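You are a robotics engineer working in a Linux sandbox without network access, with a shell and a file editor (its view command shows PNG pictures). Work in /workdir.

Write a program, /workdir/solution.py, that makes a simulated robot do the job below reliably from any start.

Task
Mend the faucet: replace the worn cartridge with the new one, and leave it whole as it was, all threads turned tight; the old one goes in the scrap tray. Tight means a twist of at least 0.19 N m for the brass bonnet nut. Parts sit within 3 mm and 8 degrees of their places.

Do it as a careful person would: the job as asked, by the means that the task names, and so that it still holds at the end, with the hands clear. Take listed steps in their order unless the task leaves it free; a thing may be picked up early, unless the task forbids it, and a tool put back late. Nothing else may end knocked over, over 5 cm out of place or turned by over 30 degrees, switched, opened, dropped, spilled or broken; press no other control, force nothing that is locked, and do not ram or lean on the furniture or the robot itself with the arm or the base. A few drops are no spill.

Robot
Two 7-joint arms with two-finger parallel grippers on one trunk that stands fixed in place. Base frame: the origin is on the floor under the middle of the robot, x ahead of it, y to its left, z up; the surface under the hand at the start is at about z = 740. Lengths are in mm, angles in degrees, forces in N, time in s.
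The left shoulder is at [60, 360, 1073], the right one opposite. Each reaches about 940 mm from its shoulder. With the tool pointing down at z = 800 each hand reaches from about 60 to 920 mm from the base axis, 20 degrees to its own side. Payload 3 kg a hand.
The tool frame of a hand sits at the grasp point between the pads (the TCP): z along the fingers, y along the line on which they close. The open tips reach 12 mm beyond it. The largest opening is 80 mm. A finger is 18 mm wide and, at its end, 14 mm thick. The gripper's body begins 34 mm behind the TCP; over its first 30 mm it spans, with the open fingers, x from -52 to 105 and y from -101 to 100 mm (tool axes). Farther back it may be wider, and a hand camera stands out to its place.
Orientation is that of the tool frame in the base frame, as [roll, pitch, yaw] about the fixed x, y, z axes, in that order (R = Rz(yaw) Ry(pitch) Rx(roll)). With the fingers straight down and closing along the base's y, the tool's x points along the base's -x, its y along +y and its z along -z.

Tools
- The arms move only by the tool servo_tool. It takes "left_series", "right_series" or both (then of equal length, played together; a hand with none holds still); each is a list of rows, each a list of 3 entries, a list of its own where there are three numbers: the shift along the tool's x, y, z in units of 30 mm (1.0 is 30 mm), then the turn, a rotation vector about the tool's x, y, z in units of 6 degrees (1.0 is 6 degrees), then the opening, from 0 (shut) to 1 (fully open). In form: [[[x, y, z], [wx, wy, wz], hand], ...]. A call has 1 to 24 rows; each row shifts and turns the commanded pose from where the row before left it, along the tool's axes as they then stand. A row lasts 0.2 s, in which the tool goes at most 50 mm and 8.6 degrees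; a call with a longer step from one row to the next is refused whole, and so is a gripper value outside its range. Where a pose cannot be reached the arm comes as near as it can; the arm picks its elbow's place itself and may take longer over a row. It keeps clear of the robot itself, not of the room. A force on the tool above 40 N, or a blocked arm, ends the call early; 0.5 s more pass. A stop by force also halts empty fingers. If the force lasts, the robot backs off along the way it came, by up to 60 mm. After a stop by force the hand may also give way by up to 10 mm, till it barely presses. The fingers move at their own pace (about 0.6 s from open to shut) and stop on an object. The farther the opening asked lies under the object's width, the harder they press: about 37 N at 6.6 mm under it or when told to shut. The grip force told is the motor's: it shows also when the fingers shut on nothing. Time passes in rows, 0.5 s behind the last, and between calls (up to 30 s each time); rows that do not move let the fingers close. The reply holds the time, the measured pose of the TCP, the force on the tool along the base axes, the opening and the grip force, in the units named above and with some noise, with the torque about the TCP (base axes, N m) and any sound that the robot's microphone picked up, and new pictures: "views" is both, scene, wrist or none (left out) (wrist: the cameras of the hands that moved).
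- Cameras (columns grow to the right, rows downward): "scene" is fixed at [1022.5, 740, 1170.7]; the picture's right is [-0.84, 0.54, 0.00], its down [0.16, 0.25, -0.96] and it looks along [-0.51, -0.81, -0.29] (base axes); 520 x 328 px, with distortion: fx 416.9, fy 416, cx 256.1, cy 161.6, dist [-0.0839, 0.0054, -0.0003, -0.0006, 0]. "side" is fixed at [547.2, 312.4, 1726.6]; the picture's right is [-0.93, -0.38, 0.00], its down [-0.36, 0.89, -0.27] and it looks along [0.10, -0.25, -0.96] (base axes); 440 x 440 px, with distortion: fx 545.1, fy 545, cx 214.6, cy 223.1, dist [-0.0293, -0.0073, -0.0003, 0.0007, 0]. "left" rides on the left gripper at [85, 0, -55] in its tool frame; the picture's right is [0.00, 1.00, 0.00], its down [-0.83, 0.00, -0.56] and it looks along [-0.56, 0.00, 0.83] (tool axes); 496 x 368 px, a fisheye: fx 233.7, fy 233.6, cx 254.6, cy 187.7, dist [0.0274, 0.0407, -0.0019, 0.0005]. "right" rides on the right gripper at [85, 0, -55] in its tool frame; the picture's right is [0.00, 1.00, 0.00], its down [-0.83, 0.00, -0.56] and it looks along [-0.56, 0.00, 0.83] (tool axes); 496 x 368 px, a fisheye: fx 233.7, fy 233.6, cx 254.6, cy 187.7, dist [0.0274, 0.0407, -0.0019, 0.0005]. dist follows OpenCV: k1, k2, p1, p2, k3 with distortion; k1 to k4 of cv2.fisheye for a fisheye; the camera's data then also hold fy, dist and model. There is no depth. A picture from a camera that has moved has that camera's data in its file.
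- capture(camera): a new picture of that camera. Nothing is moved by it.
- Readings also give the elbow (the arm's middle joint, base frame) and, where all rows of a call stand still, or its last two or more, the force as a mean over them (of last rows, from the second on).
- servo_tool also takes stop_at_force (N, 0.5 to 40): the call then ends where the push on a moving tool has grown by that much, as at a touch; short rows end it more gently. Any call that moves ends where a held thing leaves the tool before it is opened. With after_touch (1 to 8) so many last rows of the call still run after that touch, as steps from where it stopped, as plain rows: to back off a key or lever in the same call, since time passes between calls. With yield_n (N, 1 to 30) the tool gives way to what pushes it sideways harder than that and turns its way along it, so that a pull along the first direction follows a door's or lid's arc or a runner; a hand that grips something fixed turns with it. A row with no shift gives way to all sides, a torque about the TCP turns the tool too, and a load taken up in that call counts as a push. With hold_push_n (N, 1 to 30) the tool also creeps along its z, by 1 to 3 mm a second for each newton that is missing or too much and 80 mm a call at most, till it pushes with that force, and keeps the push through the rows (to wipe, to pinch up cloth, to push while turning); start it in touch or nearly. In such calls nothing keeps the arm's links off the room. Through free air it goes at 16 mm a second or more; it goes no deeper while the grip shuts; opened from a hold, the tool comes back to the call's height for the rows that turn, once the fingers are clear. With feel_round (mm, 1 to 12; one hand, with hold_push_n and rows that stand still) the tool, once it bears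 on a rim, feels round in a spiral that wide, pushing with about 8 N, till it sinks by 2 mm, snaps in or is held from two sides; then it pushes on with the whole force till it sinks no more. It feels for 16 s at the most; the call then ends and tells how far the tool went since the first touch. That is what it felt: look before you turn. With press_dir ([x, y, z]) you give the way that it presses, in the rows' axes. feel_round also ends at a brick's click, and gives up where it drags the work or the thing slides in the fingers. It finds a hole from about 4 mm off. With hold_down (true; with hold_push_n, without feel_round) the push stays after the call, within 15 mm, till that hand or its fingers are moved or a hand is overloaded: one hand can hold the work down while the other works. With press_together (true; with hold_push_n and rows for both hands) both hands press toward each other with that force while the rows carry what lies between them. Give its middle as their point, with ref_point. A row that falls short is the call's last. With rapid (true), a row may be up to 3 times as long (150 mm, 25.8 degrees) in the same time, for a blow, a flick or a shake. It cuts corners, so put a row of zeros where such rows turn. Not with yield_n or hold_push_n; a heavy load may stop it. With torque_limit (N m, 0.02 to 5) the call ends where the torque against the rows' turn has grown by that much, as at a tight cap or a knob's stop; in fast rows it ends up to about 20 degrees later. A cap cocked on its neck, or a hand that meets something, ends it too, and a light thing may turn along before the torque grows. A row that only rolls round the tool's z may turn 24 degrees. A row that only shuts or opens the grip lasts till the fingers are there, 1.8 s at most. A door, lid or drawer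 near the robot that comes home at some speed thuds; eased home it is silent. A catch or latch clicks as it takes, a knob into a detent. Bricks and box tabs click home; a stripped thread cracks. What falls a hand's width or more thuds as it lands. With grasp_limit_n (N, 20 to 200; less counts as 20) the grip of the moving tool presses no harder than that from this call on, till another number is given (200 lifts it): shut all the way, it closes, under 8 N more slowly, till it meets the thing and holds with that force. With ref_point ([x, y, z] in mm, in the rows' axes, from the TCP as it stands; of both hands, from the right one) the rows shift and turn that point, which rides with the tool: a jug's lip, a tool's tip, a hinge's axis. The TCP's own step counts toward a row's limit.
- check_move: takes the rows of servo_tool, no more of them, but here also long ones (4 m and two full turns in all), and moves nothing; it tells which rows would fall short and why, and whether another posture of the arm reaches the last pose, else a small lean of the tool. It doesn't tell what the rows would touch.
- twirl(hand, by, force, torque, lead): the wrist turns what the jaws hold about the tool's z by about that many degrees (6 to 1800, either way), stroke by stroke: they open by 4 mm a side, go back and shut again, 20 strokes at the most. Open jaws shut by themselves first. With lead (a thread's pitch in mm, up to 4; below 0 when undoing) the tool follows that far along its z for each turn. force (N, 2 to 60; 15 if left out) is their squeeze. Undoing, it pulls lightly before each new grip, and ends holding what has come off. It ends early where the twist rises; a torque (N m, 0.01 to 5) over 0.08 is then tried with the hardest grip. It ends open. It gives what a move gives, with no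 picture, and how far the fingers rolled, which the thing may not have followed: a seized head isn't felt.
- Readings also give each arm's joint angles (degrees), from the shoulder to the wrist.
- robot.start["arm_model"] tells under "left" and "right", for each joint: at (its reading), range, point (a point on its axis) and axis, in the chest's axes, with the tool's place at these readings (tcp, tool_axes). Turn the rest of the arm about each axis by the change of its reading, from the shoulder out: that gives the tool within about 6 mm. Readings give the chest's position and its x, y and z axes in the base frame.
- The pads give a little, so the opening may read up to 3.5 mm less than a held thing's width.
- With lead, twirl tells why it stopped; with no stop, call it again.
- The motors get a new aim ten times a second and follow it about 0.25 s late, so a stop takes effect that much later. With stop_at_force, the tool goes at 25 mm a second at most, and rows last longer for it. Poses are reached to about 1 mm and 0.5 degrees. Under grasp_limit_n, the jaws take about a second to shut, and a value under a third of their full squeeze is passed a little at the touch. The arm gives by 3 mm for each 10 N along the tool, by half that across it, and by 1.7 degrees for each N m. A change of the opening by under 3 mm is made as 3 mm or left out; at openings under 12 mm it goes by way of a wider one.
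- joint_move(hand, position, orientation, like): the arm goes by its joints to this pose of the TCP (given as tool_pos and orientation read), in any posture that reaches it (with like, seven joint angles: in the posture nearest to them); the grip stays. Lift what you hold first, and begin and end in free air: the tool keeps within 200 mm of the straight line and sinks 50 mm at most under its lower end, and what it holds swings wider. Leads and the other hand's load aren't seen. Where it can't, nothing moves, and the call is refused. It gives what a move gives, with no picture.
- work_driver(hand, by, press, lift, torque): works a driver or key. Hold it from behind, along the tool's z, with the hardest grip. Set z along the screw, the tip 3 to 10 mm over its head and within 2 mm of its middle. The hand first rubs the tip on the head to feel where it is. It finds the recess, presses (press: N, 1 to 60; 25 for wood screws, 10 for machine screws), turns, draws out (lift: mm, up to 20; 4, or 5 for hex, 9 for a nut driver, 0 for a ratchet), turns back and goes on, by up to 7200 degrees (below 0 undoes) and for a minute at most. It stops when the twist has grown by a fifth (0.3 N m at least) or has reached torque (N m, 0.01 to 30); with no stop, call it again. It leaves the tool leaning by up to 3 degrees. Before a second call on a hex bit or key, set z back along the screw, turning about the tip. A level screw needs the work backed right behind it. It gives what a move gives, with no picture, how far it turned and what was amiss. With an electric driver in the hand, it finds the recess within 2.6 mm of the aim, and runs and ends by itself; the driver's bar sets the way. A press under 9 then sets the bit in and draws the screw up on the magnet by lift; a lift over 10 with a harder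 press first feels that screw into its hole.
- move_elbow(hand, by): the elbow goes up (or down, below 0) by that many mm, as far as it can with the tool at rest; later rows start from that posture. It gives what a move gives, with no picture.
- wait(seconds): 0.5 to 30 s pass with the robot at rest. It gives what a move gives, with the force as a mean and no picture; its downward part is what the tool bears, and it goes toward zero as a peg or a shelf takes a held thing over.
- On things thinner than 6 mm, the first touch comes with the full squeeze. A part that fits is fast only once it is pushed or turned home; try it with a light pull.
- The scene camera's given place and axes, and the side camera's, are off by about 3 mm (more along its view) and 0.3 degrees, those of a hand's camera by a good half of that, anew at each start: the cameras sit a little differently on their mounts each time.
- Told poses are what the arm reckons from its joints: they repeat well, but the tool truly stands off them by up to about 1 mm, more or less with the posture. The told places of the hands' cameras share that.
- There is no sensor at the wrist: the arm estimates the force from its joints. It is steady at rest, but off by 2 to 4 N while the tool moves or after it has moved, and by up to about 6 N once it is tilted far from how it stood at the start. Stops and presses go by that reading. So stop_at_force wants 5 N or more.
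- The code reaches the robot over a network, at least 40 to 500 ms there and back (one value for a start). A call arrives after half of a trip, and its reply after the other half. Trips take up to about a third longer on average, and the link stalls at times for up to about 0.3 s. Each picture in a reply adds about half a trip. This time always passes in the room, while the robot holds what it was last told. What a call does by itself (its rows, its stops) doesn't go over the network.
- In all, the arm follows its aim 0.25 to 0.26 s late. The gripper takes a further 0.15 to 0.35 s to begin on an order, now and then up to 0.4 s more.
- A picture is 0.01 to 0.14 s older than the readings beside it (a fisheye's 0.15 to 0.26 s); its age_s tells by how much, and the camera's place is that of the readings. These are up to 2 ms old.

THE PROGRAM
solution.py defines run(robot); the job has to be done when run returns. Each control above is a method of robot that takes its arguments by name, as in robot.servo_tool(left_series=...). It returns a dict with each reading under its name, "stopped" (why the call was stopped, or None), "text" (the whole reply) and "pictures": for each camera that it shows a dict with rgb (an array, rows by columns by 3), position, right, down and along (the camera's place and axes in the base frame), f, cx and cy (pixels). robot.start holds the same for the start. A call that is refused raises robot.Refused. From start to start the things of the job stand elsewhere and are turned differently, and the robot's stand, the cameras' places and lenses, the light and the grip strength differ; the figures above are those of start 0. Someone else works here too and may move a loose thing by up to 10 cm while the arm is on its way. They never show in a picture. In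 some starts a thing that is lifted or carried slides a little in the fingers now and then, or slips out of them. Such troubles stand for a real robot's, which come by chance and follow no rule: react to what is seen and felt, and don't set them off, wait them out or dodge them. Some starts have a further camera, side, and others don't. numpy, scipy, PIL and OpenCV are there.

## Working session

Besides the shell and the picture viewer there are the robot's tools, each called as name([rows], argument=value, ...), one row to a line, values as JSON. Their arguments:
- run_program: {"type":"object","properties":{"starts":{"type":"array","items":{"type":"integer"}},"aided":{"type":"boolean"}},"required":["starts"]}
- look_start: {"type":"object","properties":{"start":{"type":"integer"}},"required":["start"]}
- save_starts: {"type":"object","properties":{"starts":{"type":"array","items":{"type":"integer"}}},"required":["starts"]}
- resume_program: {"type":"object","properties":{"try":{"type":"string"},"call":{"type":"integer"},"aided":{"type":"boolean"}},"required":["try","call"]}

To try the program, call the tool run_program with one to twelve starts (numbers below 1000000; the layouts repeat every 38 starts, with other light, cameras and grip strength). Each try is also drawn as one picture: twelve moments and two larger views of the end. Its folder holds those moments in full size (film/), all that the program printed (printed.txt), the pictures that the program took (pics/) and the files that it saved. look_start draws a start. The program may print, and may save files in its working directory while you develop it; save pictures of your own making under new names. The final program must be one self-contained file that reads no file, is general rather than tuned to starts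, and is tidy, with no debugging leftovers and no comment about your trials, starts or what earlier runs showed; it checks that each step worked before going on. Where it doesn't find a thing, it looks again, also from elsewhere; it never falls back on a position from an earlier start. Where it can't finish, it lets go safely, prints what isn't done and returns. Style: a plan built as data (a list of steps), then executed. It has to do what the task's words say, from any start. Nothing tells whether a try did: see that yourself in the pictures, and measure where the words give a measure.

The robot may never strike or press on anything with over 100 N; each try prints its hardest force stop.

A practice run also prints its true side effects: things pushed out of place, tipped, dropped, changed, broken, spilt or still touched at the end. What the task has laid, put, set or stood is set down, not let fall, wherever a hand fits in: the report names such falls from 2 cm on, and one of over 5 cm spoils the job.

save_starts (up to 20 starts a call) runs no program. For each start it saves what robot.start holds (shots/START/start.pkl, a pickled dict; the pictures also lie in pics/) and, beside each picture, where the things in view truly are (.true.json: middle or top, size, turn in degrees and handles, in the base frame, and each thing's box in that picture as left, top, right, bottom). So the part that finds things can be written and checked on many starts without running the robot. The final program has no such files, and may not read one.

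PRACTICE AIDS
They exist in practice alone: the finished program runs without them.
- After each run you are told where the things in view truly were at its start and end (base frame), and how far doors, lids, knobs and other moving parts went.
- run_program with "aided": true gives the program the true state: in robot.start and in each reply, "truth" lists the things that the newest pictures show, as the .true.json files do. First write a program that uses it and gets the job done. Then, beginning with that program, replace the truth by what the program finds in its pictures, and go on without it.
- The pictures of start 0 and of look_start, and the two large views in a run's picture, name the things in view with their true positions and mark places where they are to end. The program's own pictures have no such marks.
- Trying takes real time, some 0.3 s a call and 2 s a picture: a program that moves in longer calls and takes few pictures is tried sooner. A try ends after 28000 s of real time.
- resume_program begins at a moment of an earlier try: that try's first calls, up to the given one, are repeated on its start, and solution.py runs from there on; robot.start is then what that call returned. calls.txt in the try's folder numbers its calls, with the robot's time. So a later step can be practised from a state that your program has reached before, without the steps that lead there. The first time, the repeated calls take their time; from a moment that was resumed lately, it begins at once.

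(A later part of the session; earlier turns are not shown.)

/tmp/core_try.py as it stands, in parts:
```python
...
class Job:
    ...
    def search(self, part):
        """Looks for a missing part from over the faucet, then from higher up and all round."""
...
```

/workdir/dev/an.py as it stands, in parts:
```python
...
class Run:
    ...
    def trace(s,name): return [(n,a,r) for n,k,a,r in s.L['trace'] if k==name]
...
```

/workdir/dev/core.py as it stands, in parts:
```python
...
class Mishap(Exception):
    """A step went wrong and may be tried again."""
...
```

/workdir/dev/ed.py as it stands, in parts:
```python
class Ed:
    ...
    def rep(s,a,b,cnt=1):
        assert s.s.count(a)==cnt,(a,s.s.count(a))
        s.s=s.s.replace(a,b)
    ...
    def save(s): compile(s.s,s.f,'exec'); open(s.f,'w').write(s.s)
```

```bash
cd /workdir; cat dev/ed.py; cat dev/wrap.py; cat dev/stub_full.py; cat tr.sh; ls | head -50
```

```text
class Ed:
    def __init__(s,f='/workdir/dev/core.py'): s.f=f; s.s=open(f).read()
    def rep(s,a,b,cnt=1):
        assert s.s.count(a)==cnt,(a,s.s.count(a))
        s.s=s.s.replace(a,b)
    def between(s,a,b,new):
        assert s.s.count(a)==1,(a,s.s.count(a))
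        i=s.s.index(a); j=s.s.index(b,i+1); s.s=s.s[:i]+new+s.s[j:]
    def save(s): compile(s.s,s.f,'exec'); open(s.f,'w').write(s.s)
"""Development wrapper: records calls and traces the core."""
import sys,pickle,time,traceback,functools,copy,glob
sys.path.insert(0,'/workdir/dev')
import numpy as np, core
np.set_printoptions(precision=2,suppress=True,linewidth=220)
LOG={'calls':[],'trace':[],'snaps':[]}; T=open('trace.txt','w') if __name__!='__main__' else None
def short(x):
    if isinstance(x,core.Part): return x.name
    if isinstance(x,core.Hold): return f'Hold({x.part.name},{x.offset},p{x.pitch:.1f},y{x.yaw:.1f})'
    if isinstance(x,core.Catch): return f'Catch({x.part.name},{x.pose.middle},up{x.pose.axes[:,2]},lean{x.lean:.0f},h{x.height:.1f},w{x.width:.1f})'
    if isinstance(x,core.Pose): return f'Pose({x.middle} tilt{np.degrees(np.arccos(x.axes[2,2])):.0f} top>{core.bearing(x.axes[:,2]):.0f} x{x.axes[:,0]})'
    if isinstance(x,list) and len(x) and isinstance(x[0],tuple): return ''
    if isinstance(x,core.Picture): return f'pic{getattr(x,"n","")}'
    if isinstance(x,(core.Job,core.Bench,core.Arm)) or callable(x): return ''
    if isinstance(x,np.ndarray): return str(x) if x.size<7 else f'arr{x.shape}'
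    if isinstance(x,(float,np.floating)): return f'{x:.2f}'
    if isinstance(x,(tuple,list)): return '('+', '.join(map(short,x))+')'
    return str(x)
def note(s): T.write(f'[{len(LOG["calls"])}] {s}\n'); T.flush()
class Proxy:
    def __init__(s,robot): s.r=robot; s.Refused=robot.Refused; s.start=robot.start; LOG['start']=robot.start
    def __getattr__(s,name):
        f=getattr(s.r,name)
        def call(**k):
            try: rep=f(**k)
            except s.r.Refused as e: LOG['calls'].append((name,k,{'refused':str(e)})); note(f'REFUSED {e}'); raise
            slim={a:b for a,b in rep.items() if a!='pictures'}; slim['pictures']={c:{a:b for a,b in p.items() if a!='rgb'} for c,p in rep.get('pictures',{}).items()}
            LOG['calls'].append((name,k,slim))
            if name in('move_elbow','check_move'): note(f"   {name} {rep.get(k.get('hand','')+'_elbow')} {rep['text'][:300] if name=='check_move' else rep[k['hand']+'_joint angles']}")
            if name=='servo_tool':
                side='left' if 'left_series' in k else 'right'; g=lambda n:rep[f'{side}_{n}']
                extra=[l for l in rep['text'].split('\n') if not l.startswith(('left','right','chest','time_s','stopped','truth'))]
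                note(f"   mv{len(k[side+'_series'])} t{rep['time_s']} {g('tool_pos')} {g('orientation')} F{g('wrist_force')} Tz{g('torque')[2]} g{g('finger_gap')} { {a:b for a,b in k.items() if 'series' not in a} or ''} {'STOP '+rep['stopped'].replace('the force on the tool changed by as much as was asked','force').replace('the torque grew by the amount asked; the commanded pose is now the measured one','torque').replace('; the commanded pose now lies on the row'+chr(39)+'s line, as far along as the tool got','')[:200] if rep['stopped'] else ''} {extra or ''}{[(t['yaw'],t['centre'][2]) for t in rep.get('truth') or [] if 'nut' in t['name']] if 'job' in LOG and LOG['job'].hold and LOG['job'].hold.part is core.NUT else ''}")
            return rep
        return call
def traced(owner,name,before=False):
    if not hasattr(owner,name): return
    f=getattr(owner,name)
    @functools.wraps(f)
    def g(*a,**k):
        if before: note(f'> {name} {short(a)}')
        t=time.process_time(); r=f(*a,**k); dt=time.process_time()-t
        if not before: note(f'{name} {short(a)} -> {short(r)}'+(f' {dt:.1f}s' if dt>0.5 else '')); LOG['trace'].append((len(LOG['calls']),name,[getattr(x,'n',x) if isinstance(x,core.Picture) else x for x in a if isinstance(x,(core.Part,core.Hold,core.Picture))],r))
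        return r
    setattr(owner,name,g)
def snapshot(job,words):
    if not job.bench: return
    key=lambda d:{(k.name if isinstance(k,core.Part) else k):v for k,v in d.items()}
    bench={k:v for k,v in vars(job.bench).items() if k!='arm'}; bench['places']=key(bench['places'])
    arm={k:v for k,v in vars(job.arm).items() if k not in('robot',)}; arm['reply']={k:v for k,v in arm['reply'].items() if k!='pictures'}
    LOG['snaps'].append((len(LOG['calls']),words,copy.deepcopy(dict(bench=bench,arm=arm,hold=job.hold and (job.hold.part.name,*job.hold[1:]),missing={p.name:v for p,v in job.missing.items()}))))
class OldPart:
    def __new__(cls,*a): return {p.name:p for p in vars(core).values() if isinstance(p,core.Part)}[a[0]]
class U(pickle.Unpickler):
    def find_class(s,m,n): return OldPart if n=='Part' else super().find_class(m,n)
def restore(robot,run,call):
    L=U(open(glob.glob(f'/workdir/runs/{run}/log.pkl')[0],'rb')).load(); n,words,S=[s for s in L['snaps'] if s[0]==call][0]
    LOG['calls']+=L['calls'][:call]; LOG['base']=(run,call)
    P={p.name:p for p in vars(core).values() if isinstance(p,core.Part)}
    arm=core.Arm.__new__(core.Arm); vars(arm).update(S['arm'],robot=robot); vars(arm).setdefault('body_views',[])
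    if arm.camera.ndim==1: c=L['start']['pictures'][arm.side]; arm.camera=np.array([arm.camera,*(np.array([c[k] for k in core.CAMERA_POSE[1:]])@core.Rotation.from_euler('xyz',L['start'][arm.side+'_orientation'],degrees=True).as_matrix())])
    bench=core.Bench.__new__(core.Bench); vars(bench).update(S['bench'],arm=arm); bench.places={P[k]:v for k,v in bench.places.items()}; vars(bench).setdefault('failed',[]); vars(bench).setdefault('inland',bench.room*0+150)
    return dict(arm=arm,bench=bench,hold=S['hold'] and core.Hold(P[S['hold'][0]],*S['hold'][1:]),missing={P[k]:v for k,v in dict(S['missing']).items()}),words
def install():
    look=core.Arm.look
    def look2(self): p=look(self); p.n=len(LOG['calls']); LOG.setdefault('mount',{})[p.n]=(self.side,self.mount.copy(),self.measured()); LOG['calls'][-1][2]['pictures'][self.side]['position']=p.told[0]; LOG['calls'][-1][2]['pictures'][self.side].update(zip(core.CAMERA_POSE[1:],p.told[1])); return p
    core.Arm.look=look2
    for n in ('find_standing','find_held','find_tray','find_faucet','measure_faucet','find_leaflet','peak_yaw','find_lying'): traced(core,n)
    for n in ('best_pose','follow','lying_grasp'): traced(core.Bench,n)
    for n in ('take','set_down','grip','release','locate','read_yaw','lower_onto_faucet','check_seated','stand_up','tip','let_down','shift'): traced(core.Job,n,True)
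    ins=core.Job.inspect
    def ins2(self,*a): r=ins(self,*a); note(short(self.hold)); return r
    core.Job.inspect=ins2
    def pr(*a): s=' '.join(map(str,a)); note('PRINT '+s); print(f'[{len(LOG["calls"])}]',s[:200])
    core.print=pr
def run(robot,steps=None,extra=None,resume=None):
    install(); proxy=Proxy(robot); first=0; init=core.Job.__init__; core.PLAN[:]=core.PLAN[:steps]+(extra or [])
    if resume:
        state,words=restore(proxy,*resume); first=[w for w,*_ in core.PLAN].index(words)
        def init(self,r): vars(self).update(state)
    def init2(self,r): init(self,r); LOG['job']=self
    core.Job.__init__=init2
    def mark(words,step):
        def g(job,*a): note('STEP '+words); snapshot(job,words); return step(job,*a)
        return g
    core.PLAN[:]=[(w,mark(w,s),*p) for w,s,*p in core.PLAN[first:]]
    try: core.run(proxy)
    except Exception: note(traceback.format_exc()); print(traceback.format_exc()[-600:])
    finally:
        j=LOG.pop('job',None)
        if j and j.bench: LOG['bench']={k:v for k,v in vars(j.bench).items() if k!='arm'}; LOG['side']=j.arm.side
        pickle.dump(LOG,open('log.pkl','wb'))
def which(robot,*options):
    for run,call in options:
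        rep=U(open(f'/workdir/runs/{run}/log.pkl','rb')).load()['calls'][call-1][2]
        if 'left_tool_pos' in rep:
            if all(np.allclose(rep[k],robot.start.get(k,0),atol=3) for k in ('left_tool_pos','right_tool_pos')): return run,call
        elif all(c in robot.start['pictures'] and np.allclose(p['position'],robot.start['pictures'][c]['position'],atol=5) for c,p in rep['pictures'].items()): return run,call
    raise SystemExit('no resume point')
import sys; sys.path.insert(0,'/workdir/dev')
import wrap as W
def run(robot): W.run(robot)
#!/bin/bash
# tr.sh run from to
awk -v a=$2 -v b=$3 '{n=substr($1,2)+0} n>=a && n<=b' /workdir/runs/$1/trace.txt | grep -v "find_tray\|follow (, pic[0-9]*) -> False" | grep -v "${4:-find_standing (pic[0-9]*, [a-z ]*, arr(13, 13, 3)) -> (0\.[4-9]}" | sed 's/, arr([0-9, ]*)//g; s/stop_at_force/saf/; s/stopped in row/row/; s/(right hand)//; s/(left hand)//; s/torque_limit/tl/' | cut -c1-200
__pycache__
cal0.npy
cam.py
crops.py
dev
e1.py
hist.py
layouts.py
lib.py
mont.py
pics
runs
shots
solution.py
start0
summ.py
t1.py
t10.py
t11.py
t12.py
t13.py
t14.py
t15.py
t16.py
t17.py
t18.py
t19.py
t2.py
t20.py
t21.py
t22.py
t23.py
t24.py
t25.py
t26.py
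t27.py
t28.py
t29.py
t3.py
t30.py
t31.py
t32.py
t33.py
t34.py
t35.py
t36.py
t37.py
t38.py
t39.py
t4.py
```

```bash
cd /workdir; grep -n "STEP\|PRINT\|find_lying\|> locate" runs/059_start99/trace.txt | cut -c1-220 | head -40
```

```text
1:[0] STEP find the faucet, the tray and the new cartridge
29:[26] STEP take off the lever
40:[34] PRINT While trying to take off the lever: the arm was stopped (stopped in row 2 (left hand): the held thing left the tool; the commanded pose is now the measured one).
43:[35] > locate (, lever)
48:[43] find_lying ((pic37, pic39, pic41, pic43), lever, arr(6230, 3)) -> (0.13, Pose([680.59  88.25 764.25] tilt93 top>-43 x[0.61 0.63 0.49])) 6.1s
53:[51] find_lying ((pic45, pic47, pic49, pic51), lever, arr(25321, 3)) -> (0.27, Pose([409.3   79.8  754.08] tilt178 top>150 x[ 0.7  -0.71 -0.04])) 17.0s
58:[59] find_lying ((pic53, pic55, pic57, pic59), lever, arr(1069, 3)) -> (0.27, Pose([409.92  78.64 754.36] tilt175 top>52 x[-0.65  0.76  0.02])) 2.4s
59:[59] find_lying ((pic45, pic47, pic49, pic51), lever, arr(25007, 3)) -> (0.25, Pose([ 674.21 -152.69  764.24] tilt98 top>136 x[ 0.7   0.7  -0.15])) 15.3s
64:[67] find_lying ((pic61, pic63, pic65, pic67), lever, arr(1089, 3)) -> (0.20, Pose([ 673.89 -154.34  764.07] tilt96 top>140 x[ 0.58  0.6  -0.55])) 2.6s
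65:[67] find_lying ((pic45, pic47, pic49, pic51), lever, arr(24689, 3)) -> (0.19, Pose([682.12  93.74 763.94] tilt89 top>-46 x[-0.71 -0.68  0.15])) 15.8s
70:[75] find_lying ((pic69, pic71, pic73, pic75), lever, arr(25318, 3)) -> (0.28, Pose([641.8   57.91 779.35] tilt94 top>-42 x[0.49 0.47 0.74])) 17.2s
75:[83] find_lying ((pic77, pic79, pic81, pic83), lever, arr(921, 3)) -> (0.13, Pose([681.17  36.71 779.72] tilt101 top>120 x[ 0.87  0.49 -0.04])) 2.5s
76:[83] find_lying ((pic69, pic71, pic73, pic75), lever, arr(25021, 3)) -> (0.21, Pose([740.19 -65.03 757.87] tilt95 top>131 x[ 0.75  0.63 -0.19])) 15.7s
81:[91] find_lying ((pic85, pic87, pic89, pic91), lever, arr(1089, 3)) -> (0.17, Pose([770.54 -37.86 762.05] tilt94 top>138 x[ 0.65  0.69 -0.34])) 2.8s
82:[91] find_lying ((pic69, pic71, pic73, pic75), lever, arr(24705, 3)) -> (0.19, Pose([833.95  40.   762.55] tilt91 top>138 x[-0.54 -0.59  0.6 ])) 14.3s
87:[99] find_lying ((pic93, pic95, pic97, pic99), lever, arr(24453, 3)) -> (0.25, Pose([760.37 382.84 754.48] tilt76 top>44 x[ 0.7  -0.71 -0.01])) 15.2s
92:[107] find_lying ((pic101, pic103, pic105, pic107), lever, arr(1089, 3)) -> (0.17, Pose([790.12 424.53 760.19] tilt84 top>-134 x[ 0.64 -0.54  0.55])) 2.5s
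93:[107] find_lying ((pic93, pic95, pic97, pic99), lever, arr(24179, 3)) -> (0.22, Pose([814.66 325.69 763.02] tilt85 top>47 x[-0.    0.12 -0.99])) 15.0s
98:[115] find_lying ((pic109, pic111, pic113, pic115), lever, arr(1048, 3)) -> (0.19, Pose([795.13 370.38 762.29] tilt82 top>-44 x[0.21 0.39 0.89])) 2.3s
99:[115] find_lying ((pic93, pic95, pic97, pic99), lever, arr(23868, 3)) -> (0.23, Pose([855.93 213.4  763.24] tilt76 top>53 x[-0.69  0.62 -0.37])) 13.7s
104:[123] find_lying ((pic117, pic119, pic121, pic123), lever, arr(1089, 3)) -> (0.16, Pose([864.97 209.55 763.56] tilt93 top>-150 x[-0.28  0.56 -0.78])) 2.3s
109:[131] find_lying ((pic125, pic127, pic129, pic131), lever, arr(24394, 3)) -> (0.20, Pose([709.2   71.01 766.12] tilt90 top>133 x[0.1  0.11 0.99])) 14.9s
114:[139] find_lying ((pic133, pic135, pic137, pic139), lever, arr(1044, 3)) -> (0.11, Pose([679.77  43.75 780.59] tilt90 top>137 x[0.53 0.59 0.61])) 2.0s
115:[139] find_lying ((pic125, pic127, pic129, pic131), lever, arr(24230, 3)) -> (0.19, Pose([609.22  55.18 780.6 ] tilt87 top>-45 x[ 0.06 -0.02 -1.  ])) 15.1s
120:[147] find_lying ((pic141, pic143, pic145, pic147), lever, arr(23789, 3)) -> (0.19, Pose([649.7  -24.84 769.92] tilt89 top>-47 x[-0.04 -0.02  1.  ])) 14.2s
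121:[147] PRINT While trying to take off the lever: the lever is not to be seen.
123:[147] > locate (, lever)
128:[155] find_lying ((pic149, pic151, pic153, pic155), lever, arr(6230, 3)) -> (0.13, Pose([724.11 128.21 763.47] tilt90 top>-44 x[-0.21 -0.23  0.95])) 5.7s
133:[163] find_lying ((pic157, pic159, pic161, pic163), lever, arr(25321, 3)) -> (0.30, Pose([410.13  79.16 755.07] tilt175 top>-169 x[-0.62  0.78  0.04])) 14.4s
138:[171] find_lying ((pic165, pic167, pic169, pic171), lever, arr(1066, 3)) -> (0.27, Pose([410.06  79.09 754.02] tilt176 top>-165 x[-0.64  0.77  0.03])) 2.1s
139:[171] find_lying ((pic157, pic159, pic161, pic163), lever, arr(25008, 3)) -> (0.23, Pose([ 672.22 -160.43  762.58] tilt88 top>-43 x[0.12 0.18 0.98])) 13.9s
144:[179] find_lying ((pic173, pic175, pic177, pic179), lever, arr(1089, 3)) -> (0.23, Pose([ 680.21 -147.02  762.59] tilt96 top>139 x[ 0.61  0.62 -0.49])) 2.6s
145:[179] find_lying ((pic157, pic159, pic161, pic163), lever, arr(24697, 3)) -> (0.22, Pose([706.24  67.33 764.25] tilt92 top>134 x[-0.53 -0.47  0.7 ])) 15.8s
150:[187] find_lying ((pic181, pic183, pic185, pic187), lever, arr(1089, 3)) -> (0.12, Pose([676.17  40.65 780.29] tilt94 top>120 x[ 0.86  0.48 -0.16])) 2.3s
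155:[195] find_lying ((pic189, pic191, pic193, pic195), lever, arr(25010, 3)) -> (0.28, Pose([641.15  56.87 778.57] tilt94 top>-43 x[0.46 0.42 0.78])) 16.5s
160:[203] find_lying ((pic197, pic199, pic201, pic203), lever, arr(856, 3)) -> (0.13, Pose([686.98  17.76 778.85] tilt89 top>133 x[-0.03 -0.01 -1.  ])) 2.1s
161:[203] find_lying ((pic189, pic191, pic193, pic195), lever, arr(24716, 3)) -> (0.20, Pose([736.73 -66.96 756.9 ] tilt92 top>130 x[ 0.77  0.64 -0.01])) 16.2s
166:[211] find_lying ((pic205, pic207, pic209, pic211), lever, arr(24400, 3)) -> (0.24, Pose([761.27 383.95 753.95] tilt77 top>45 x[ 0.72 -0.69 -0.07])) 15.6s
171:[219] find_lying ((pic213, pic215, pic217, pic219), lever, arr(1089, 3)) -> (0.19, Pose([790.91 425.33 762.07] tilt96 top>45 x[ 0.69 -0.71 -0.14])) 2.5s
172:[219] find_lying ((pic205, pic207, pic209, pic211), lever, arr(24130, 3)) -> (0.24, Pose([855.37 213.22 763.84] tilt76 top>53 x[-0.67  0.63 -0.39])) 15.3s
```

```bash
cd /workdir; cat > e1.py <<'EOF'
import sys; sys.path.insert(0,'dev')
from ed import Ed
e=Ed()
e.rep('''# The share of a part's outline that has to show: to be worth a look, at its known place, or elsewhere.
GLIMPSED, FOUND, SURE = 0.2, 0.33, 0.53
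''','''# The share of a part's outline that has to show: to be worth a look, to be worth a grasp when nothing
# better is seen, to count at its known place, and to count elsewhere.
GLIMPSED, LIKELY, FOUND, SURE = 0.2, 0.24, 0.33, 0.53
''')
e.rep('''        bench, last, refuted = self.bench, self.missing[part], []
''','''        bench, last, refuted, likely = self.bench, self.missing[part], [], []
''')
e.rep('''                    refuted.append(guess)
''','''                    if score > LIKELY:
                        likely.append((score, pose))
                    refuted.append(guess)
''')
e.rep('''                    break
        raise Mishap(f"the {part.name} is not to be seen")
''','''                    break
        if not likely:
            raise Mishap(f"the {part.name} is not to be seen")
        return max(likely, key=lambda top: top[0])[1]
''')
e.save()
EOF
python3 e1.py; cat > solution.py <<'EOF'
import sys; sys.path.insert(0,'/workdir/dev'); import wrap as W
def run(robot): W.run(robot,resume=('059_start99',26))
EOF
```

```text
(no output)
```

resume_program(try="059_start99", call=26, aided=true)

```text
start 99: the program ran to its end; ended at 712 s after 369 calls; force stops 0; side effects: none; picture: runs/060_start99/film.png
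truly, at the start (base frame, mm): new cartridge middle [481.0, 37.0, 777.0], turned -24.0 degrees; faucet lever middle [644.0, 36.0, 879.0], turned -135.0 degrees; chrome dome middle [619.0, 11.0, 834.0], turned -135.0 degrees; scrap tray top [601.0, 212.0, 744.0], turned -127.0 degrees; scrap tray middle [601.0, 212.0, 752.0], turned -127.0 degrees; blue liner tile middle [745.0, 321.0, 748.0], turned -45.0 degrees; faucet leaflet middle [850.0, -73.0, 873.0], turned -129.0 degrees; green tile middle [764.0, 391.0, 745.0], turned -135.0 degrees
truly, at the end (base frame, mm): new cartridge middle [620.0, 9.0, 839.0], turned -135.0 degrees; faucet lever middle [644.0, 35.0, 879.0], turned -135.0 degrees; chrome dome middle [619.0, 11.0, 834.0], turned -135.0 degrees; worn cartridge middle [602.0, 210.0, 781.0], turned -150.0 degrees; scrap tray top [601.0, 212.0, 744.0], turned -127.0 degrees; faucet leaflet middle [850.0, -73.0, 873.0], turned -129.0 degrees; scrap tray middle [601.0, 212.0, 752.0], turned -127.0 degrees; blue liner tile middle [841.0, 226.0, 748.0], turned -45.0 degrees
[34] While trying to take off the lever: the arm was stopped (stopped in row 2 (left hand): the held thing left the tool; the commanded pose is now the measured one).
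[395] The faucet is mended.
```

```bash
cd /workdir; for s in 92 93 95 102; do echo == $s; grep -n "PRINT\|its limit" runs/059_start$s/trace.txt | cut -c1-260; done; ./tr.sh 059_start93 336 352
```

```text
== 92
556:[327] PRINT While trying to push the lever back on: the lever did not come between the jaws.
705:[408] PRINT The faucet is mended.
== 93
348:[185] PRINT While trying to put the ring back: the ring did not come between the jaws.
551:[346]    mv2 t567.4 [779.1, 4.4, 843.0] [179.9, 0.2, -85.3] F[16.6, 8.5, 0.6] Tz-0.04 g48.3  STOP stopped in row 2 (right hand): the force on the tool passed its limit at 45 N (the readings are from after the stop); the commanded pose is now the measured o
552:[346] PRINT While trying to tighten the nut: the arm was stopped (stopped in row 2 (right hand): the force on the tool passed its limit at 45 N (the readings are from after the stop); the commanded pose is now the measured one).
666:[416] PRINT The faucet is mended.
== 95
409:[210] PRINT While trying to put the ring back: something is in the way of the hand.
654:[368] PRINT The faucet is mended.
== 102
314:[175]    mv10 t298.4 [620.8, 11.2, 864.7] [-179.6, -0.1, -134.9] F[-5.3, 0.0, 4.7] Tz-0.2 g9.0 {'stop_at_force': 35.0} STOP stopped in row 8 (left hand): the force on the tool passed its limit at 48 N (the readings are from after the stop); the commanded p
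559:[327] PRINT The faucet is mended.
[336]    mv2 t557.3 [778.6, -2.1, 843.1] [179.8, 0.1, -70.7] F[5.5, 5.4, 0.2] Tz0.58 g48.9   [(-92.0, 833.0)]
[337]    mv2 t558.2 [778.6, -1.2, 843.0] [179.7, 0.1, -72.2] F[2.1, 3.9, 1.6] Tz0.54 g48.9   [(-92.0, 833.0)]
[338]    mv2 t559.2 [778.6, -0.7, 843.0] [179.7, 0.1, -73.5] F[3.7, 5.8, 0.6] Tz0.42 g49.1   [(-92.0, 833.0)]
[339]    mv2 t560.2 [778.7, -0.1, 843.1] [179.8, 0.0, -75.3] F[10.5, 8.9, -0.6] Tz0.36 g49.1   [(-92.0, 833.0)]
[340]    mv2 t561.1 [778.6, 0.4, 843.1] [179.7, 0.0, -76.5] F[7.9, 9.9, 0.1] Tz0.5 g49.1   [(-92.0, 833.0)]
[341]    mv2 t562.1 [778.4, 1.1, 842.8] [179.7, 0.0, -78.2] F[16.6, 15.3, -1.0] Tz0.45 g49.1   [(-92.0, 833.0)]
[342]    mv2 t563.1 [778.4, 1.6, 842.9] [179.7, 0.0, -79.4] F[19.5, 15.8, -0.3] Tz0.52 g49.1   [(-92.0, 833.0)]
[343]    mv2 t564.0 [778.4, 2.5, 843.0] [179.8, 0.0, -81.1] F[18.3, 18.5, -1.5] Tz0.62 g49.1   [(-92.0, 833.0)]
[344]    mv2 t565.0 [778.7, 3.2, 842.9] [179.7, 0.1, -82.7] F[25.4, 23.1, -0.1] Tz0.44 g48.7   [(-92.0, 833.0)]
[345]    mv2 t566.0 [778.7, 3.9, 843.0] [179.9, 0.1, -84.0] F[21.4, 21.8, 0.8] Tz0.48 g48.5   [(-92.0, 833.0)]
[346]    mv2 t567.4 [779.1, 4.4, 843.0] [179.9, 0.2, -85.3] F[16.6, 8.5, 0.6] Tz-0.04 g48.3  STOP row 2 : the force on the tool passed its limit at 45 N (the readings are from after the stop); the com
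[346] PRINT While trying to tighten the nut: the arm was stopped (row 2 : the force on the tool passed its limit at 45 N (the readings are from after the stop); the commanded pose is now the measured 
[346] > release ()
[347]    mv1 t569.0 [778.7, 4.0, 843.3] [179.8, 0.3, -85.3] F[-0.9, -0.3, -0.4] Tz-0.12 g63.2   ['stops so far: 1, the hardest at 45 N']
[347] STEP tighten the nut
[348]    mv3 t570.2 [778.4, 3.1, 936.1] [-179.8, 0.2, -85.3] F[-1.0, -0.6, -1.0] Tz-0.05 g63.2   ['stops so far: 1, the hardest at 45 N']
[349]    mv3 t571.6 [778.4, -3.7, 934.5] [-180.0, 0.0, -108.9] F[-1.6, 0.3, -1.5] Tz-0.09 g70.1   ['stops so far: 1, the hardest at 45 N']
[350]    move_elbow [350.1, -221.2, 1129.9] [23.4, 65.5, 8.4, 35.1, -7.8, 79.7, -42.9]
[351]    mv8 t574.7 [779.6, -3.8, 935.1] [-179.9, 0.0, 16.7] F[-0.8, 1.4, -1.4] Tz-0.07 g70.1   ['stops so far: 1, the hardest at 45 N']
[352]    mv3 t576.0 [778.4, -3.1, 849.0] [-179.9, 0.0, 16.4] F[0.2, 0.1, 0.2] Tz-0.12 g70.1   ['stops so far: 1, the hardest at 45 N']
```

```bash
cd /workdir; ./tr.sh 059_start93 296 336; ./tr.sh 059_start93 352 385
```

```text
[296]    mv2 t494.0 [779.4, -4.6, 845.2] [179.8, -0.1, -83.4] F[-6.2, -2.9, 1.7] Tz0.03 g48.5   [(29.0, 835.0)]
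[297]    mv2 t495.0 [779.3, -4.6, 845.1] [179.8, -0.1, -84.8] F[-6.3, -4.5, 2.5] Tz0.03 g48.5   [(28.0, 835.0)]
[298]    mv2 t496.0 [779.3, -4.6, 845.1] [179.8, -0.1, -86.4] F[-4.6, -4.0, 3.8] Tz0.01 g48.5   [(26.0, 835.0)]
[299]    mv2 t496.9 [779.3, -4.6, 845.1] [179.8, -0.1, -87.9] F[-6.5, -5.6, 2.1] Tz-0.01 g48.5   [(25.0, 835.0)]
[300]    mv2 t497.9 [779.3, -4.6, 845.1] [179.8, -0.1, -89.2] F[-7.1, -5.1, 2.4] Tz-0.02 g48.5   [(24.0, 835.0)]
[301]    mv2 t498.9 [779.3, -4.6, 845.1] [179.8, -0.1, -90.7] F[-6.4, -5.1, 1.5] Tz0.02 g48.5   [(22.0, 835.0)]
[302]    mv24 t506.2 [779.7, -4.4, 844.6] [-179.9, -0.1, 138.9] F[-4.2, -5.5, 1.0] Tz-0.07 g48.5 {'tl': 0.2}  [(-108.0, 834.0)]
[303]    mv3 t507.4 [779.7, -4.4, 844.5] [-179.9, -0.1, 126.1] F[-4.8, -4.9, 1.3] Tz-0.25 g48.5 {'tl': 0.2}  [(-120.0, 834.0)]
[303] > release ()
[304]    mv1 t509.0 [779.6, -4.4, 844.5] [-179.9, -0.1, 126.1] F[-0.9, 1.0, -0.4] Tz-0.25 g63.6   
[305]    mv12 t512.0 [779.9, -3.6, 847.2] [180.0, 0.0, 16.1] F[-0.1, 0.9, -1.1] Tz-0.01 g63.6   
[306]    mv1 t512.7 [779.0, -4.0, 844.5] [179.9, -0.1, 16.0] F[-0.9, 1.9, -0.8] Tz0.07 g63.6   
[306] > grip (, nut)
[307]    mv1 t514.4 [779.3, -4.4, 844.7] [179.9, 0.0, 16.2] F[-5.3, -3.9, 0.6] Tz0.1 g49.1   
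[308]    mv1 t515.2 [779.3, -4.4, 844.7] [179.9, 0.0, 16.2] F[-5.7, -4.4, 2.3] Tz0.1 g49.1   [(-120.0, 834.0)]
[309]    mv24 t520.5 [779.7, -4.2, 843.9] [179.7, -0.3, -113.6] F[-3.3, -4.8, 1.8] Tz-0.13 g49.1 {'tl': 0.2}  [(110.0, 834.0)]
[310]    mv22 t521.8 [779.8, -4.3, 843.8] [179.7, -0.1, -124.8] F[0.1, -0.5, 0.5] Tz0.03 g49.1 {'tl': 0.2} STOP row 3 : torque [(99.0, 834.0)]
[311]    mv2 t522.8 [779.7, -4.3, 843.8] [179.8, -0.1, -126.2] F[7.6, 2.8, 0.1] Tz0.07 g49.1   [(97.0, 834.0)]
[312]    mv2 t523.9 [779.8, -4.3, 843.8] [179.8, -0.1, -127.7] F[3.9, 0.4, 0.9] Tz0.05 g49.1   [(96.0, 834.0)]
[313]    mv2 t524.8 [779.8, -4.3, 843.8] [179.8, 0.0, -129.1] F[3.8, 0.4, 0.8] Tz0.01 g49.1   [(95.0, 834.0)]
[314]    mv2 t525.8 [779.8, -4.3, 843.8] [179.8, 0.0, -130.6] F[2.0, 0.8, 1.3] Tz0.01 g49.1   [(93.0, 834.0)]
[315]    mv2 t526.8 [779.8, -4.3, 843.8] [179.8, 0.0, -132.1] F[2.3, 0.8, 0.9] Tz0.01 g49.1   [(92.0, 834.0)]
[316]    mv2 t527.7 [779.8, -4.3, 843.8] [179.8, 0.0, -133.5] F[4.2, 0.1, 0.2] Tz0.01 g49.1   [(90.0, 834.0)]
[317]    mv2 t528.7 [779.8, -4.3, 843.8] [179.8, 0.0, -135.1] F[3.5, 0.0, 2.3] Tz-0.02 g49.1   [(89.0, 833.0)]
[318]    mv2 t529.6 [779.8, -4.3, 843.8] [179.8, 0.0, -136.4] F[3.5, -0.7, 2.2] Tz-0.02 g49.1   [(87.0, 833.0)]
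[319]    mv18 t535.0 [779.7, -4.6, 843.4] [-180.0, -0.1, 126.3] F[-4.7, -5.5, 1.7] Tz-0.12 g49.1 {'tl': 0.2}  [(-10.0, 833.0)]
[319] > release ()
[320]    mv1 t536.6 [779.6, -4.6, 843.3] [-180.0, -0.1, 126.3] F[-1.5, 0.0, -0.1] Tz-0.1 g64.0   
[321]    mv12 t539.5 [779.9, -3.2, 845.7] [-179.9, 0.0, 16.8] F[-0.6, 0.5, -0.9] Tz-0.08 g64.0   
[322]    mv1 t540.3 [779.1, -3.9, 843.5] [-179.9, 0.0, 16.4] F[-0.2, 1.4, -1.2] Tz-0.06 g64.0   
[322] > grip (, nut)
[323]    mv1 t542.0 [779.2, -4.3, 843.5] [179.9, 0.1, 16.3] F[-4.0, -4.2, 0.7] Tz0.0 g48.3   
[324]    mv1 t542.8 [779.3, -4.3, 843.5] [179.9, 0.1, 16.3] F[-5.8, -4.6, 4.0] Tz0.01 g48.3   [(-10.0, 833.0)]
[325]    mv24 t546.4 [779.7, -4.3, 843.2] [179.7, 0.0, -55.6] F[2.9, 0.4, -0.3] Tz-0.16 g48.1 {'tl': 0.2} STOP row 14 : torque [(-83.0, 833.0)]
[326]    mv2 t547.4 [779.7, -4.4, 843.2] [179.8, 0.0, -56.8] F[9.4, 1.6, 0.7] Tz0.18 g48.1   [(-85.0, 833.0)]
[327]    mv2 t548.3 [779.7, -4.3, 843.2] [179.7, 0.0, -57.8] F[3.8, 0.5, 1.2] Tz0.27 g48.1   [(-86.0, 833.0)]
[328]    mv2 t549.3 [779.7, -4.4, 843.2] [179.7, 0.0, -59.3] F[2.3, 0.7, 0.1] Tz0.27 g48.1   [(-87.0, 833.0)]
[329]    mv2 t550.5 [779.7, -4.4, 843.1] [179.7, 0.1, -61.1] F[3.6, -1.1, 1.5] Tz0.25 g48.1   [(-89.0, 833.0)]
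[330]    mv2 t551.5 [779.7, -4.4, 843.1] [179.7, 0.0, -62.6] F[2.0, -0.9, 1.3] Tz0.23 g48.1   [(-90.0, 833.0)]
[331]    mv2 t552.5 [779.7, -4.4, 843.1] [179.7, 0.0, -64.2] F[4.0, -0.6, 1.0] Tz0.19 g48.1   [(-92.0, 833.0)]
[332]    mv2 t553.4 [779.6, -4.3, 843.1] [179.7, 0.0, -64.5] F[3.3, -0.9, 1.5] Tz0.61 g48.1   [(-92.0, 833.0)]
[333]    mv2 t554.4 [779.1, -3.8, 843.0] [179.8, 0.0, -66.2] F[7.2, 1.2, -0.8] Tz0.65 g48.3   [(-92.0, 833.0)]
[334]    mv2 t555.3 [779.2, -3.4, 843.0] [179.7, 0.0, -67.6] F[1.1, -0.8, 1.5] Tz0.66 g48.5   [(-92.0, 833.0)]
[335]    mv2 t556.3 [778.7, -2.6, 843.1] [179.8, 0.1, -69.4] F[6.3, 3.7, 0.1] Tz0.51 g48.9   [(-92.0, 833.0)]
[336]    mv2 t557.3 [778.6, -2.1, 843.1] [179.8, 0.1, -70.7] F[5.5, 5.4, 0.2] Tz0.58 g48.9   [(-92.0, 833.0)]
[352]    mv3 t576.0 [778.4, -3.1, 849.0] [-179.9, 0.0, 16.4] F[0.2, 0.1, 0.2] Tz-0.12 g70.1   ['stops so far: 1, the hardest at 45 N']
[353]    mv1 t576.8 [778.8, -3.7, 843.4] [-179.9, -0.1, 16.4] F[0.4, 0.6, -0.9] Tz0.0 g70.1   ['stops so far: 1, the hardest at 45 N']
[353] > grip (, nut)
[354]    mv1 t578.5 [779.2, -4.3, 843.5] [180.0, -0.1, 16.4] F[-3.6, -4.0, -0.5] Tz-0.01 g48.9   ['stops so far: 1, the hardest at 45 N']
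[355]    mv1 t579.2 [779.3, -4.3, 843.5] [180.0, 0.0, 16.4] F[-8.5, -5.2, 3.4] Tz-0.02 g48.9   ['stops so far: 1, the hardest at 45 N'][(-92.0, 833.0)]
[356]    mv24 t580.0 [780.3, -4.1, 843.5] [-179.8, -0.1, 15.8] F[2.4, 1.8, 0.8] Tz-0.42 g49.1 {'tl': 0.2} STOP row 2 : torque ['stops so far: 1, the hardest at 45 N'][(-89.0, 833.0)]
[357]    mv2 t581.0 [780.2, -4.1, 843.5] [-179.8, 0.1, 15.4] F[3.5, -0.2, 2.1] Tz0.14 g49.1   ['stops so far: 1, the hardest at 45 N'][(-90.0, 833.0)]
[358]    mv2 t582.0 [779.9, -4.2, 843.5] [-179.9, -0.1, 13.7] F[3.4, -0.7, 2.2] Tz0.25 g49.1   ['stops so far: 1, the hardest at 45 N'][(-90.0, 833.0)]
[359]    mv2 t582.9 [779.9, -4.2, 843.5] [-179.9, 0.1, 12.3] F[1.5, 0.5, 1.8] Tz0.29 g49.1   ['stops so far: 1, the hardest at 45 N'][(-92.0, 833.0)]
[360]    mv2 t583.9 [779.5, -4.2, 843.4] [-179.8, -0.1, 10.8] F[-0.5, -2.4, 3.8] Tz0.34 g49.1   ['stops so far: 1, the hardest at 45 N'][(-92.0, 833.0)]
[361]    mv2 t584.9 [779.4, -4.2, 843.2] [-179.9, 0.0, 9.1] F[-0.1, -0.9, 2.7] Tz0.34 g48.9   ['stops so far: 1, the hardest at 45 N'][(-92.0, 833.0)]
[362]    mv2 t585.8 [779.4, -4.3, 843.1] [180.0, 0.2, 7.6] F[0.3, 0.8, 2.2] Tz0.38 g48.9   ['stops so far: 1, the hardest at 45 N'][(-92.0, 833.0)]
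[363]    mv2 t586.8 [779.1, -4.3, 843.0] [-179.9, -0.1, 6.3] F[-1.0, -1.2, 2.3] Tz0.36 g48.7   ['stops so far: 1, the hardest at 45 N'][(-92.0, 833.0)]
[364]    mv2 t587.8 [779.0, -4.3, 843.0] [180.0, 0.3, 4.6] F[-2.5, -1.8, 3.5] Tz0.25 g48.5   ['stops so far: 1, the hardest at 45 N'][(-92.0, 833.0)]
[365]    mv2 t588.7 [779.0, -4.3, 843.0] [-179.9, 0.0, 2.8] F[-1.2, -0.1, 2.8] Tz0.12 g48.3   ['stops so far: 1, the hardest at 45 N'][(-92.0, 833.0)]
[366]    mv2 t589.7 [779.0, -4.4, 843.1] [-179.8, 0.0, 1.4] F[-1.0, -0.7, 3.7] Tz0.01 g48.3   ['stops so far: 1, the hardest at 45 N'][(-92.0, 833.0)]
[367]    mv2 t590.6 [779.0, -4.3, 843.1] [180.0, -0.2, -0.4] F[0.5, -0.9, 2.7] Tz-0.13 g47.9   ['stops so far: 1, the hardest at 45 N'][(-92.0, 833.0)]
[368]    mv2 t591.6 [779.3, -4.3, 843.1] [179.9, -0.1, -1.5] F[2.4, -0.7, 2.2] Tz0.04 g47.7   ['stops so far: 1, the hardest at 45 N'][(-92.0, 833.0)]
[369]    mv2 t592.6 [779.1, -4.4, 843.1] [-180.0, -0.1, -2.1] F[-0.2, -1.6, 2.7] Tz0.38 g47.7   ['stops so far: 1, the hardest at 45 N'][(-92.0, 833.0)]
[370]    mv2 t593.5 [778.6, -4.3, 843.1] [179.9, -0.1, -3.3] F[-0.5, -0.9, 3.9] Tz0.69 g47.9   ['stops so far: 1, the hardest at 45 N'][(-92.0, 833.0)]
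[371]    mv2 t594.5 [778.4, -4.2, 843.1] [179.9, -0.1, -4.4] F[-0.5, -0.6, 4.7] Tz0.76 g48.1   ['stops so far: 1, the hardest at 45 N'][(-92.0, 833.0)]
[371] > release ()
[372]    mv1 t596.1 [778.4, -4.2, 843.0] [179.9, -0.1, -4.3] F[0.6, 0.7, 1.0] Tz-0.14 g64.0   ['stops so far: 1, the hardest at 45 N']
[372] > check_seated (, nut)
[373]    mv3 t597.2 [778.7, -4.0, 891.9] [179.9, -0.2, -6.3] F[-0.4, 0.1, -0.1] Tz-0.03 g64.0   ['stops so far: 1, the hardest at 45 N']
[374] find_standing (pic374, nut) -> (0.50, [778.93  -3.88 812.  ])
[374] STEP push the dome back on
[374] > lower_onto_faucet (, dome)
[374] > take (, dome)
[375]    mv2 t598.4 [779.0, -3.7, 934.4] [179.9, -0.1, -6.2] F[0.1, 0.9, -1.9] Tz-0.08 g64.0   ['stops so far: 1, the hardest at 45 N']
[375] best_pose (, dome, 15) -> ([ 767.66 -160.63  778.  ], 59.17, 0.00)
[375] best_pose (, dome, 15) -> ([ 767.66 -160.63  778.  ], 59.17, 0.00)
[376]    mv17 t602.3 [767.4, -160.6, 934.6] [179.7, -0.1, -120.8] F[-1.9, 0.8, -0.9] Tz-0.07 g77.9   ['stops so far: 1, the hardest at 45 N']
[377] find_standing (pic377, lever) -> (0.30, [587.38 -24.34 740.  ])
[377] find_standing (pic377, lever) -> (0.30, [587.28 -24.29 740.  ])
[377] find_standing (pic377, worn cartridge) -> (0.39, [667.64  91.3  744.  ])
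[378]    mv3 t604.3 [768.1, -160.2, 847.6] [179.8, -0.1, -120.7] F[-2.5, 1.2, 0.0] Tz-0.07 g77.9   ['stops so far: 1, the hardest at 45 N']
[379]    mv9 t606.6 [767.9, -160.1, 813.9] [-179.8, -0.2, -120.7] F[-1.2, 0.0, 0.1] Tz0.0 g77.9 {'saf': 7}  ['stops so far: 1, the hardest at 45 N']
[380] find_standing (pic380, lever) -> (0.00, None)
[380] find_standing (pic380, lever) -> (0.25, [598.64  97.78 740.  ])
[381]    mv1 t608.1 [767.7, -158.8, 813.9] [-179.8, -0.2, -120.7] F[-1.3, 0.2, -0.2] Tz0.03 g77.9   ['stops so far: 1, the hardest at 45 N']
[382]    mv9 t610.4 [767.9, -158.3, 777.4] [-179.8, -0.2, -120.7] F[-0.4, 1.0, 0.1] Tz0.02 g77.9 {'saf': 7}  ['stops so far: 1, the hardest at 45 N']
[382] > grip (, dome)
[383]    mv1 t612.1 [767.8, -158.2, 777.4] [-179.8, -0.2, -120.7] F[-0.5, 1.1, 0.1] Tz0.03 g55.9   ['stops so far: 1, the hardest at 45 N']
[384]    mv5 t613.7 [768.4, -158.9, 934.8] [-179.9, 0.0, -121.0] F[0.0, 0.0, 1.1] Tz-0.15 g55.9   ['stops so far: 1, the hardest at 45 N']
[385]    mv13 t616.9 [779.1, -3.6, 935.1] [-179.9, -0.1, 149.4] F[-1.5, -0.5, -1.0] Tz-0.17 g55.9   ['stops so far: 1, the hardest at 45 N']
```

```bash
cd /workdir; cat > t52.py <<'EOF'
import glob,re,numpy as np
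for d in sorted(glob.glob('runs/05[4-9]_start*')+glob.glob('runs/060*')):
    try: L=open(d+'/trace.txt').read().split('\n')
    except: continue
    on=False; rows=[]
    for l in L:
        if 'STEP' in l: on='tighten' in l
        m=re.search(r'mv2 t\S+ \[(.*?)\] \[.*?\] F\[(.*?)\] Tz(\S+) g(\S+)',l)
        if on and m and 'torque_limit' not in l and 'nut' not in l[:0]:
            F=eval(m[2]); y=re.search(r'\[\((\S+), (\S+)\)\]',l)
            rows.append((np.hypot(*F[:2]),float(m[3]),float(m[4]),y and float(y[1])))
    if rows: print(d[5:],len(rows),'maxF %.0f'%max(r[0] for r in rows),'last',[(round(r[0]),r[1]) for r in rows[-6:]])
EOF
python3 t52.py; ./tr.sh 059_start102 166 180; ./tr.sh 059_start95 200 216
```

```text
054_start76 37 maxF 7 last [(7, 0.41), (5, 0.46), (5, 0.7), (4, 0.79), (3, 0.93), (4, 1.18)]
054_start79 48 maxF 4 last [(2, 0.62), (1, 0.35), (1, 0.28), (0, 0.4), (1, 0.24), (1, 0.87)]
054_start80 26 maxF 6 last [(5, 0.24), (3, 0.11), (3, 0.09), (5, 0.21), (3, 0.74), (5, 1.01)]
054_start81 21 maxF 4 last [(3, 0.52), (3, 0.56), (3, 0.49), (4, 0.59), (4, 0.56), (4, 1.06)]
054_start82 16 maxF 2 last [(1, 0.45), (2, 0.43), (0, 0.35), (1, 0.42), (1, 0.21), (1, 1.03)]
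054_start83 54 maxF 5 last [(3, 0.31), (1, 0.19), (1, 0.18), (2, 0.74), (2, 0.64), (2, 0.97)]
054_start84 31 maxF 7 last [(3, 0.23), (4, 0.19), (4, 0.19), (3, 0.18), (3, 0.4), (6, 0.97)]
054_start85 46 maxF 3 last [(3, 0.81), (1, 0.66), (3, 0.81), (3, 0.77), (2, 0.61), (1, 0.55)]
054_start86 29 maxF 6 last [(6, 0.0), (5, 0.25), (6, 0.64), (3, 0.59), (2, 0.72), (4, 0.83)]
054_start87 20 maxF 5 last [(3, 0.45), (2, 0.37), (2, 0.48), (2, 0.57), (2, 0.83), (0, 0.86)]
054_start88 36 maxF 8 last [(7, 0.38), (7, 0.18), (5, 0.24), (5, 0.21), (7, 0.62), (7, 0.96)]
059_start102 29 maxF 3 last [(0, 0.61), (1, 0.69), (1, 0.62), (1, 0.79), (0, 0.63), (1, 0.89)]
059_start77 18 maxF 2 last [(1, 0.34), (1, 0.35), (1, 0.32), (1, 0.31), (1, 0.37), (2, 0.94)]
059_start89 8 maxF 2 last [(1, -0.08), (2, -0.1), (0, 0.03), (1, 0.08), (1, 0.3), (1, 0.94)]
059_start90 35 maxF 4 last [(2, 0.29), (4, 0.18), (3, 0.14), (3, 0.17), (3, 0.74), (1, 0.91)]
059_start91 20 maxF 5 last [(2, 0.28), (1, 0.26), (2, 0.2), (2, 0.19), (1, 0.48), (2, 0.93)]
059_start92 44 maxF 3 last [(1, 0.04), (2, -0.01), (3, 0.14), (3, 0.2), (3, 0.39), (3, 1.06)]
059_start93 82 maxF 34 last [(1, 0.01), (1, -0.13), (2, 0.04), (2, 0.38), (1, 0.69), (1, 0.76)]
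059_start94 25 maxF 6 last [(2, 0.5), (2, 0.38), (2, 0.51), (2, 0.66), (1, 0.51), (1, 1.07)]
059_start95 34 maxF 5 last [(4, 0.61), (4, 0.65), (5, 0.57), (5, 0.53), (5, 0.79), (5, 1.08)]
059_start97 36 maxF 5 last [(2, 0.5), (1, 0.49), (1, 0.56), (3, 0.15), (4, 0.56), (3, 1.32)]
059_start98 24 maxF 10 last [(6, 0.46), (2, 0.06), (1, 0.04), (1, 0.09), (1, 0.37), (2, 0.85)]
060_start99 26 maxF 3 last [(1, 0.19), (2, 0.19), (2, 0.36), (1, 0.35), (2, 0.35), (2, 1.04)]
[166]    mv4 t276.6 [615.5, -110.4, 934.7] [-180.0, 0.1, 94.2] F[0.4, -0.7, -0.8] Tz-0.06 g9.0   
[167]    mv19 t281.0 [618.7, 11.8, 934.3] [-180.0, -0.3, -135.2] F[-0.7, -2.1, -0.2] Tz-0.04 g9.0   
[168] find_held (pic168, Hold(new cartridge,[ -0.  -0. -64.],p0.0,y360.0), [618.7  11.8 934.3]) -> (0.50, [ -2.9    0.06 -60.63], -0.39) 0.5s
[168] Hold(new cartridge,[ -2.9    0.06 -60.63],p-0.4,y360.0)
[169]    mv1 t282.6 [618.3, 10.6, 935.3] [179.9, -0.3, -135.3] F[-0.5, -1.1, -1.2] Tz0.03 g9.0   
[170]    mv13 t285.9 [621.1, 12.2, 883.9] [179.9, -0.4, -134.8] F[0.4, -0.1, 2.0] Tz0.17 g9.0 {'saf': 7}  
[171]    mv1 t286.7 [620.9, 12.1, 883.7] [179.9, -0.4, -134.8] F[0.0, -0.2, 4.0] Tz0.1 g9.0   
[172]    mv11 t288.8 [619.7, 12.6, 870.6] [-179.6, -0.5, -134.8] F[0.7, -2.0, 1.7] Tz0.13 g9.0 {'saf': 7} STOP row 7 : force 
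[173]    mv20 t292.8 [620.5, 11.7, 865.9] [-179.7, -0.4, -134.9] F[-1.7, -2.4, 2.2] Tz0.0 g9.0 {'saf': 26} STOP row 17 : force 
[174]    mv19 t296.2 [620.4, 11.8, 865.3] [-179.7, -0.3, -134.8] F[-4.1, -0.7, 1.6] Tz-0.06 g9.0 {'saf': 35.0} STOP row 14 : force 
[175]    mv10 t298.4 [620.8, 11.2, 864.7] [-179.6, -0.1, -134.9] F[-5.3, 0.0, 4.7] Tz-0.2 g9.0 {'saf': 35.0} STOP row 8 : the force on the tool passed its limit at 48 N (the readings are from after th
[175] > check_seated (, new cartridge)
[175] > release ()
[176]    mv1 t299.8 [620.8, 11.3, 864.6] [-179.7, -0.1, -134.9] F[-0.3, -1.4, 0.7] Tz-0.15 g24.9   ['stops so far: 1, the hardest at 48 N']
[177]    mv3 t301.1 [622.1, 12.7, 914.5] [-179.7, -0.1, -134.9] F[-0.5, 0.7, -0.3] Tz-0.09 g24.9   ['stops so far: 1, the hardest at 48 N']
[178] find_standing (pic178, new cartridge) -> (0.56, [620.17  10.76 802.  ])
[178] STEP put the ring back
[178] > lower_onto_faucet (, ring)
[178] > take (, ring)
[179]    mv1 t302.2 [621.3, 13.1, 933.8] [-179.7, -0.6, -135.4] F[0.3, -0.3, 0.3] Tz0.02 g24.9   ['stops so far: 1, the hardest at 48 N']
[179] best_pose (, ring, 15) -> ([811.97 192.64 754.5 ], -135.09, 0.00)
[179] best_pose (, ring, 15) -> ([811.97 192.64 754.5 ], -135.09, 0.00)
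[180]    mv24 t307.6 [804.1, 185.2, 935.4] [-179.8, 0.1, 51.8] F[-1.6, -0.9, 0.6] Tz0.01 g56.0   ['stops so far: 1, the hardest at 48 N']
[200]    mv1 t375.4 [618.0, 11.9, 934.6] [-179.8, 1.0, 44.8] F[0.6, -0.4, 1.0] Tz0.07 g25.2   
[200] best_pose (, ring, 15) -> ([800.15 216.48 754.5 ], -90.18, 0.00)
[200] best_pose (, ring, 15) -> ([800.15 216.48 754.5 ], -90.18, 0.00)
[201]    mv9 t378.1 [800.1, 217.1, 935.1] [-180.0, 0.2, 90.0] F[0.3, -0.6, 0.0] Tz0.06 g55.9   
[202] find_standing (pic202, lever) -> (0.37, [461.67  48.47 740.  ])
[202] find_standing (pic202, worn cartridge) -> (0.36, [654.15 187.83 744.  ])
[202] follow (, pic202) -> True
[202] best_pose (, ring, 15) -> ([798.45 216.73 754.5 ], -90.18, 0.00)
[202] best_pose (, ring, 15) -> ([798.45 216.73 754.5 ], -90.18, 0.00)
[203]    mv2 t380.0 [798.2, 216.5, 935.3] [-180.0, 0.2, 89.9] F[1.3, -1.7, -1.0] Tz0.09 g55.9   
[204] find_standing (pic204, lever) -> (0.37, [462.05  49.11 740.  ])
[205]    mv3 t382.1 [798.5, 216.7, 847.8] [180.0, -0.3, 89.9] F[0.4, -1.0, 0.4] Tz0.05 g55.9   
[206]    mv18 t386.5 [799.1, 216.9, 774.8] [180.0, -0.3, 89.9] F[-0.2, -0.9, 0.4] Tz0.05 g55.9 {'saf': 7}  
[207] find_standing (pic207, lever) -> (-0.00, [465.5   50.78 740.  ])
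[207] find_standing (pic207, lever) -> (0.22, [508.32  70.54 740.  ])
[207] find_standing (pic207, worn cartridge) -> (0.34, [649.24 183.39 744.  ])
[208]    mv1 t388.4 [799.2, 215.9, 774.6] [-179.9, -0.3, 89.9] F[-0.3, -0.6, -0.2] Tz0.02 g55.9   
[209]    mv6 t390.1 [799.7, 215.4, 768.6] [179.8, 0.1, 89.9] F[2.2, -1.0, 0.0] Tz-0.01 g56.2 {'saf': 7} STOP row 5 : force 
[210]    mv4 t391.5 [800.1, 216.5, 768.3] [179.7, 0.1, 89.9] F[0.0, 0.0, 1.2] Tz-0.03 g55.9 {'saf': 7} STOP row 3 : force 
[210] PRINT While trying to put the ring back: something is in the way of the hand.
[210] STEP put the ring back
[210] > lower_onto_faucet (, ring)
[210] > take (, ring)
[211]    mv5 t393.3 [798.3, 216.6, 934.6] [179.8, 0.1, 89.9] F[0.3, -1.2, -0.6] Tz0.07 g55.9   
[211] best_pose (, ring, 15) -> ([798.81 215.67 754.5 ], -135.18, 0.00)
[211] best_pose (, ring, 15) -> ([798.81 215.67 754.5 ], -135.18, 0.00)
[212]    mv7 t395.5 [798.9, 215.8, 935.0] [-180.0, 0.0, 44.6] F[1.6, -2.3, 1.1] Tz0.14 g55.9   
[213] find_standing (pic213, lever) -> (0.22, [462.22  49.23 740.  ])
[213] find_standing (pic213, lever) -> (0.26, [390.11  57.91 740.  ])
[213] find_standing (pic213, dome) -> (0.26, [521.77 -70.45 740.  ])
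[213] find_standing (pic213, dome) -> (0.36, [ 386.99 -182.11  740.  ]) 0.5s
[214]    mv3 t398.5 [799.0, 214.8, 847.4] [179.9, 0.0, 44.6] F[1.2, -0.5, 0.8] Tz0.18 g55.9   
[215]    mv18 t402.9 [798.9, 216.4, 774.1] [-180.0, 0.0, 44.6] F[-0.8, -0.3, 0.3] Tz0.19 g55.9 {'saf': 7}  
```

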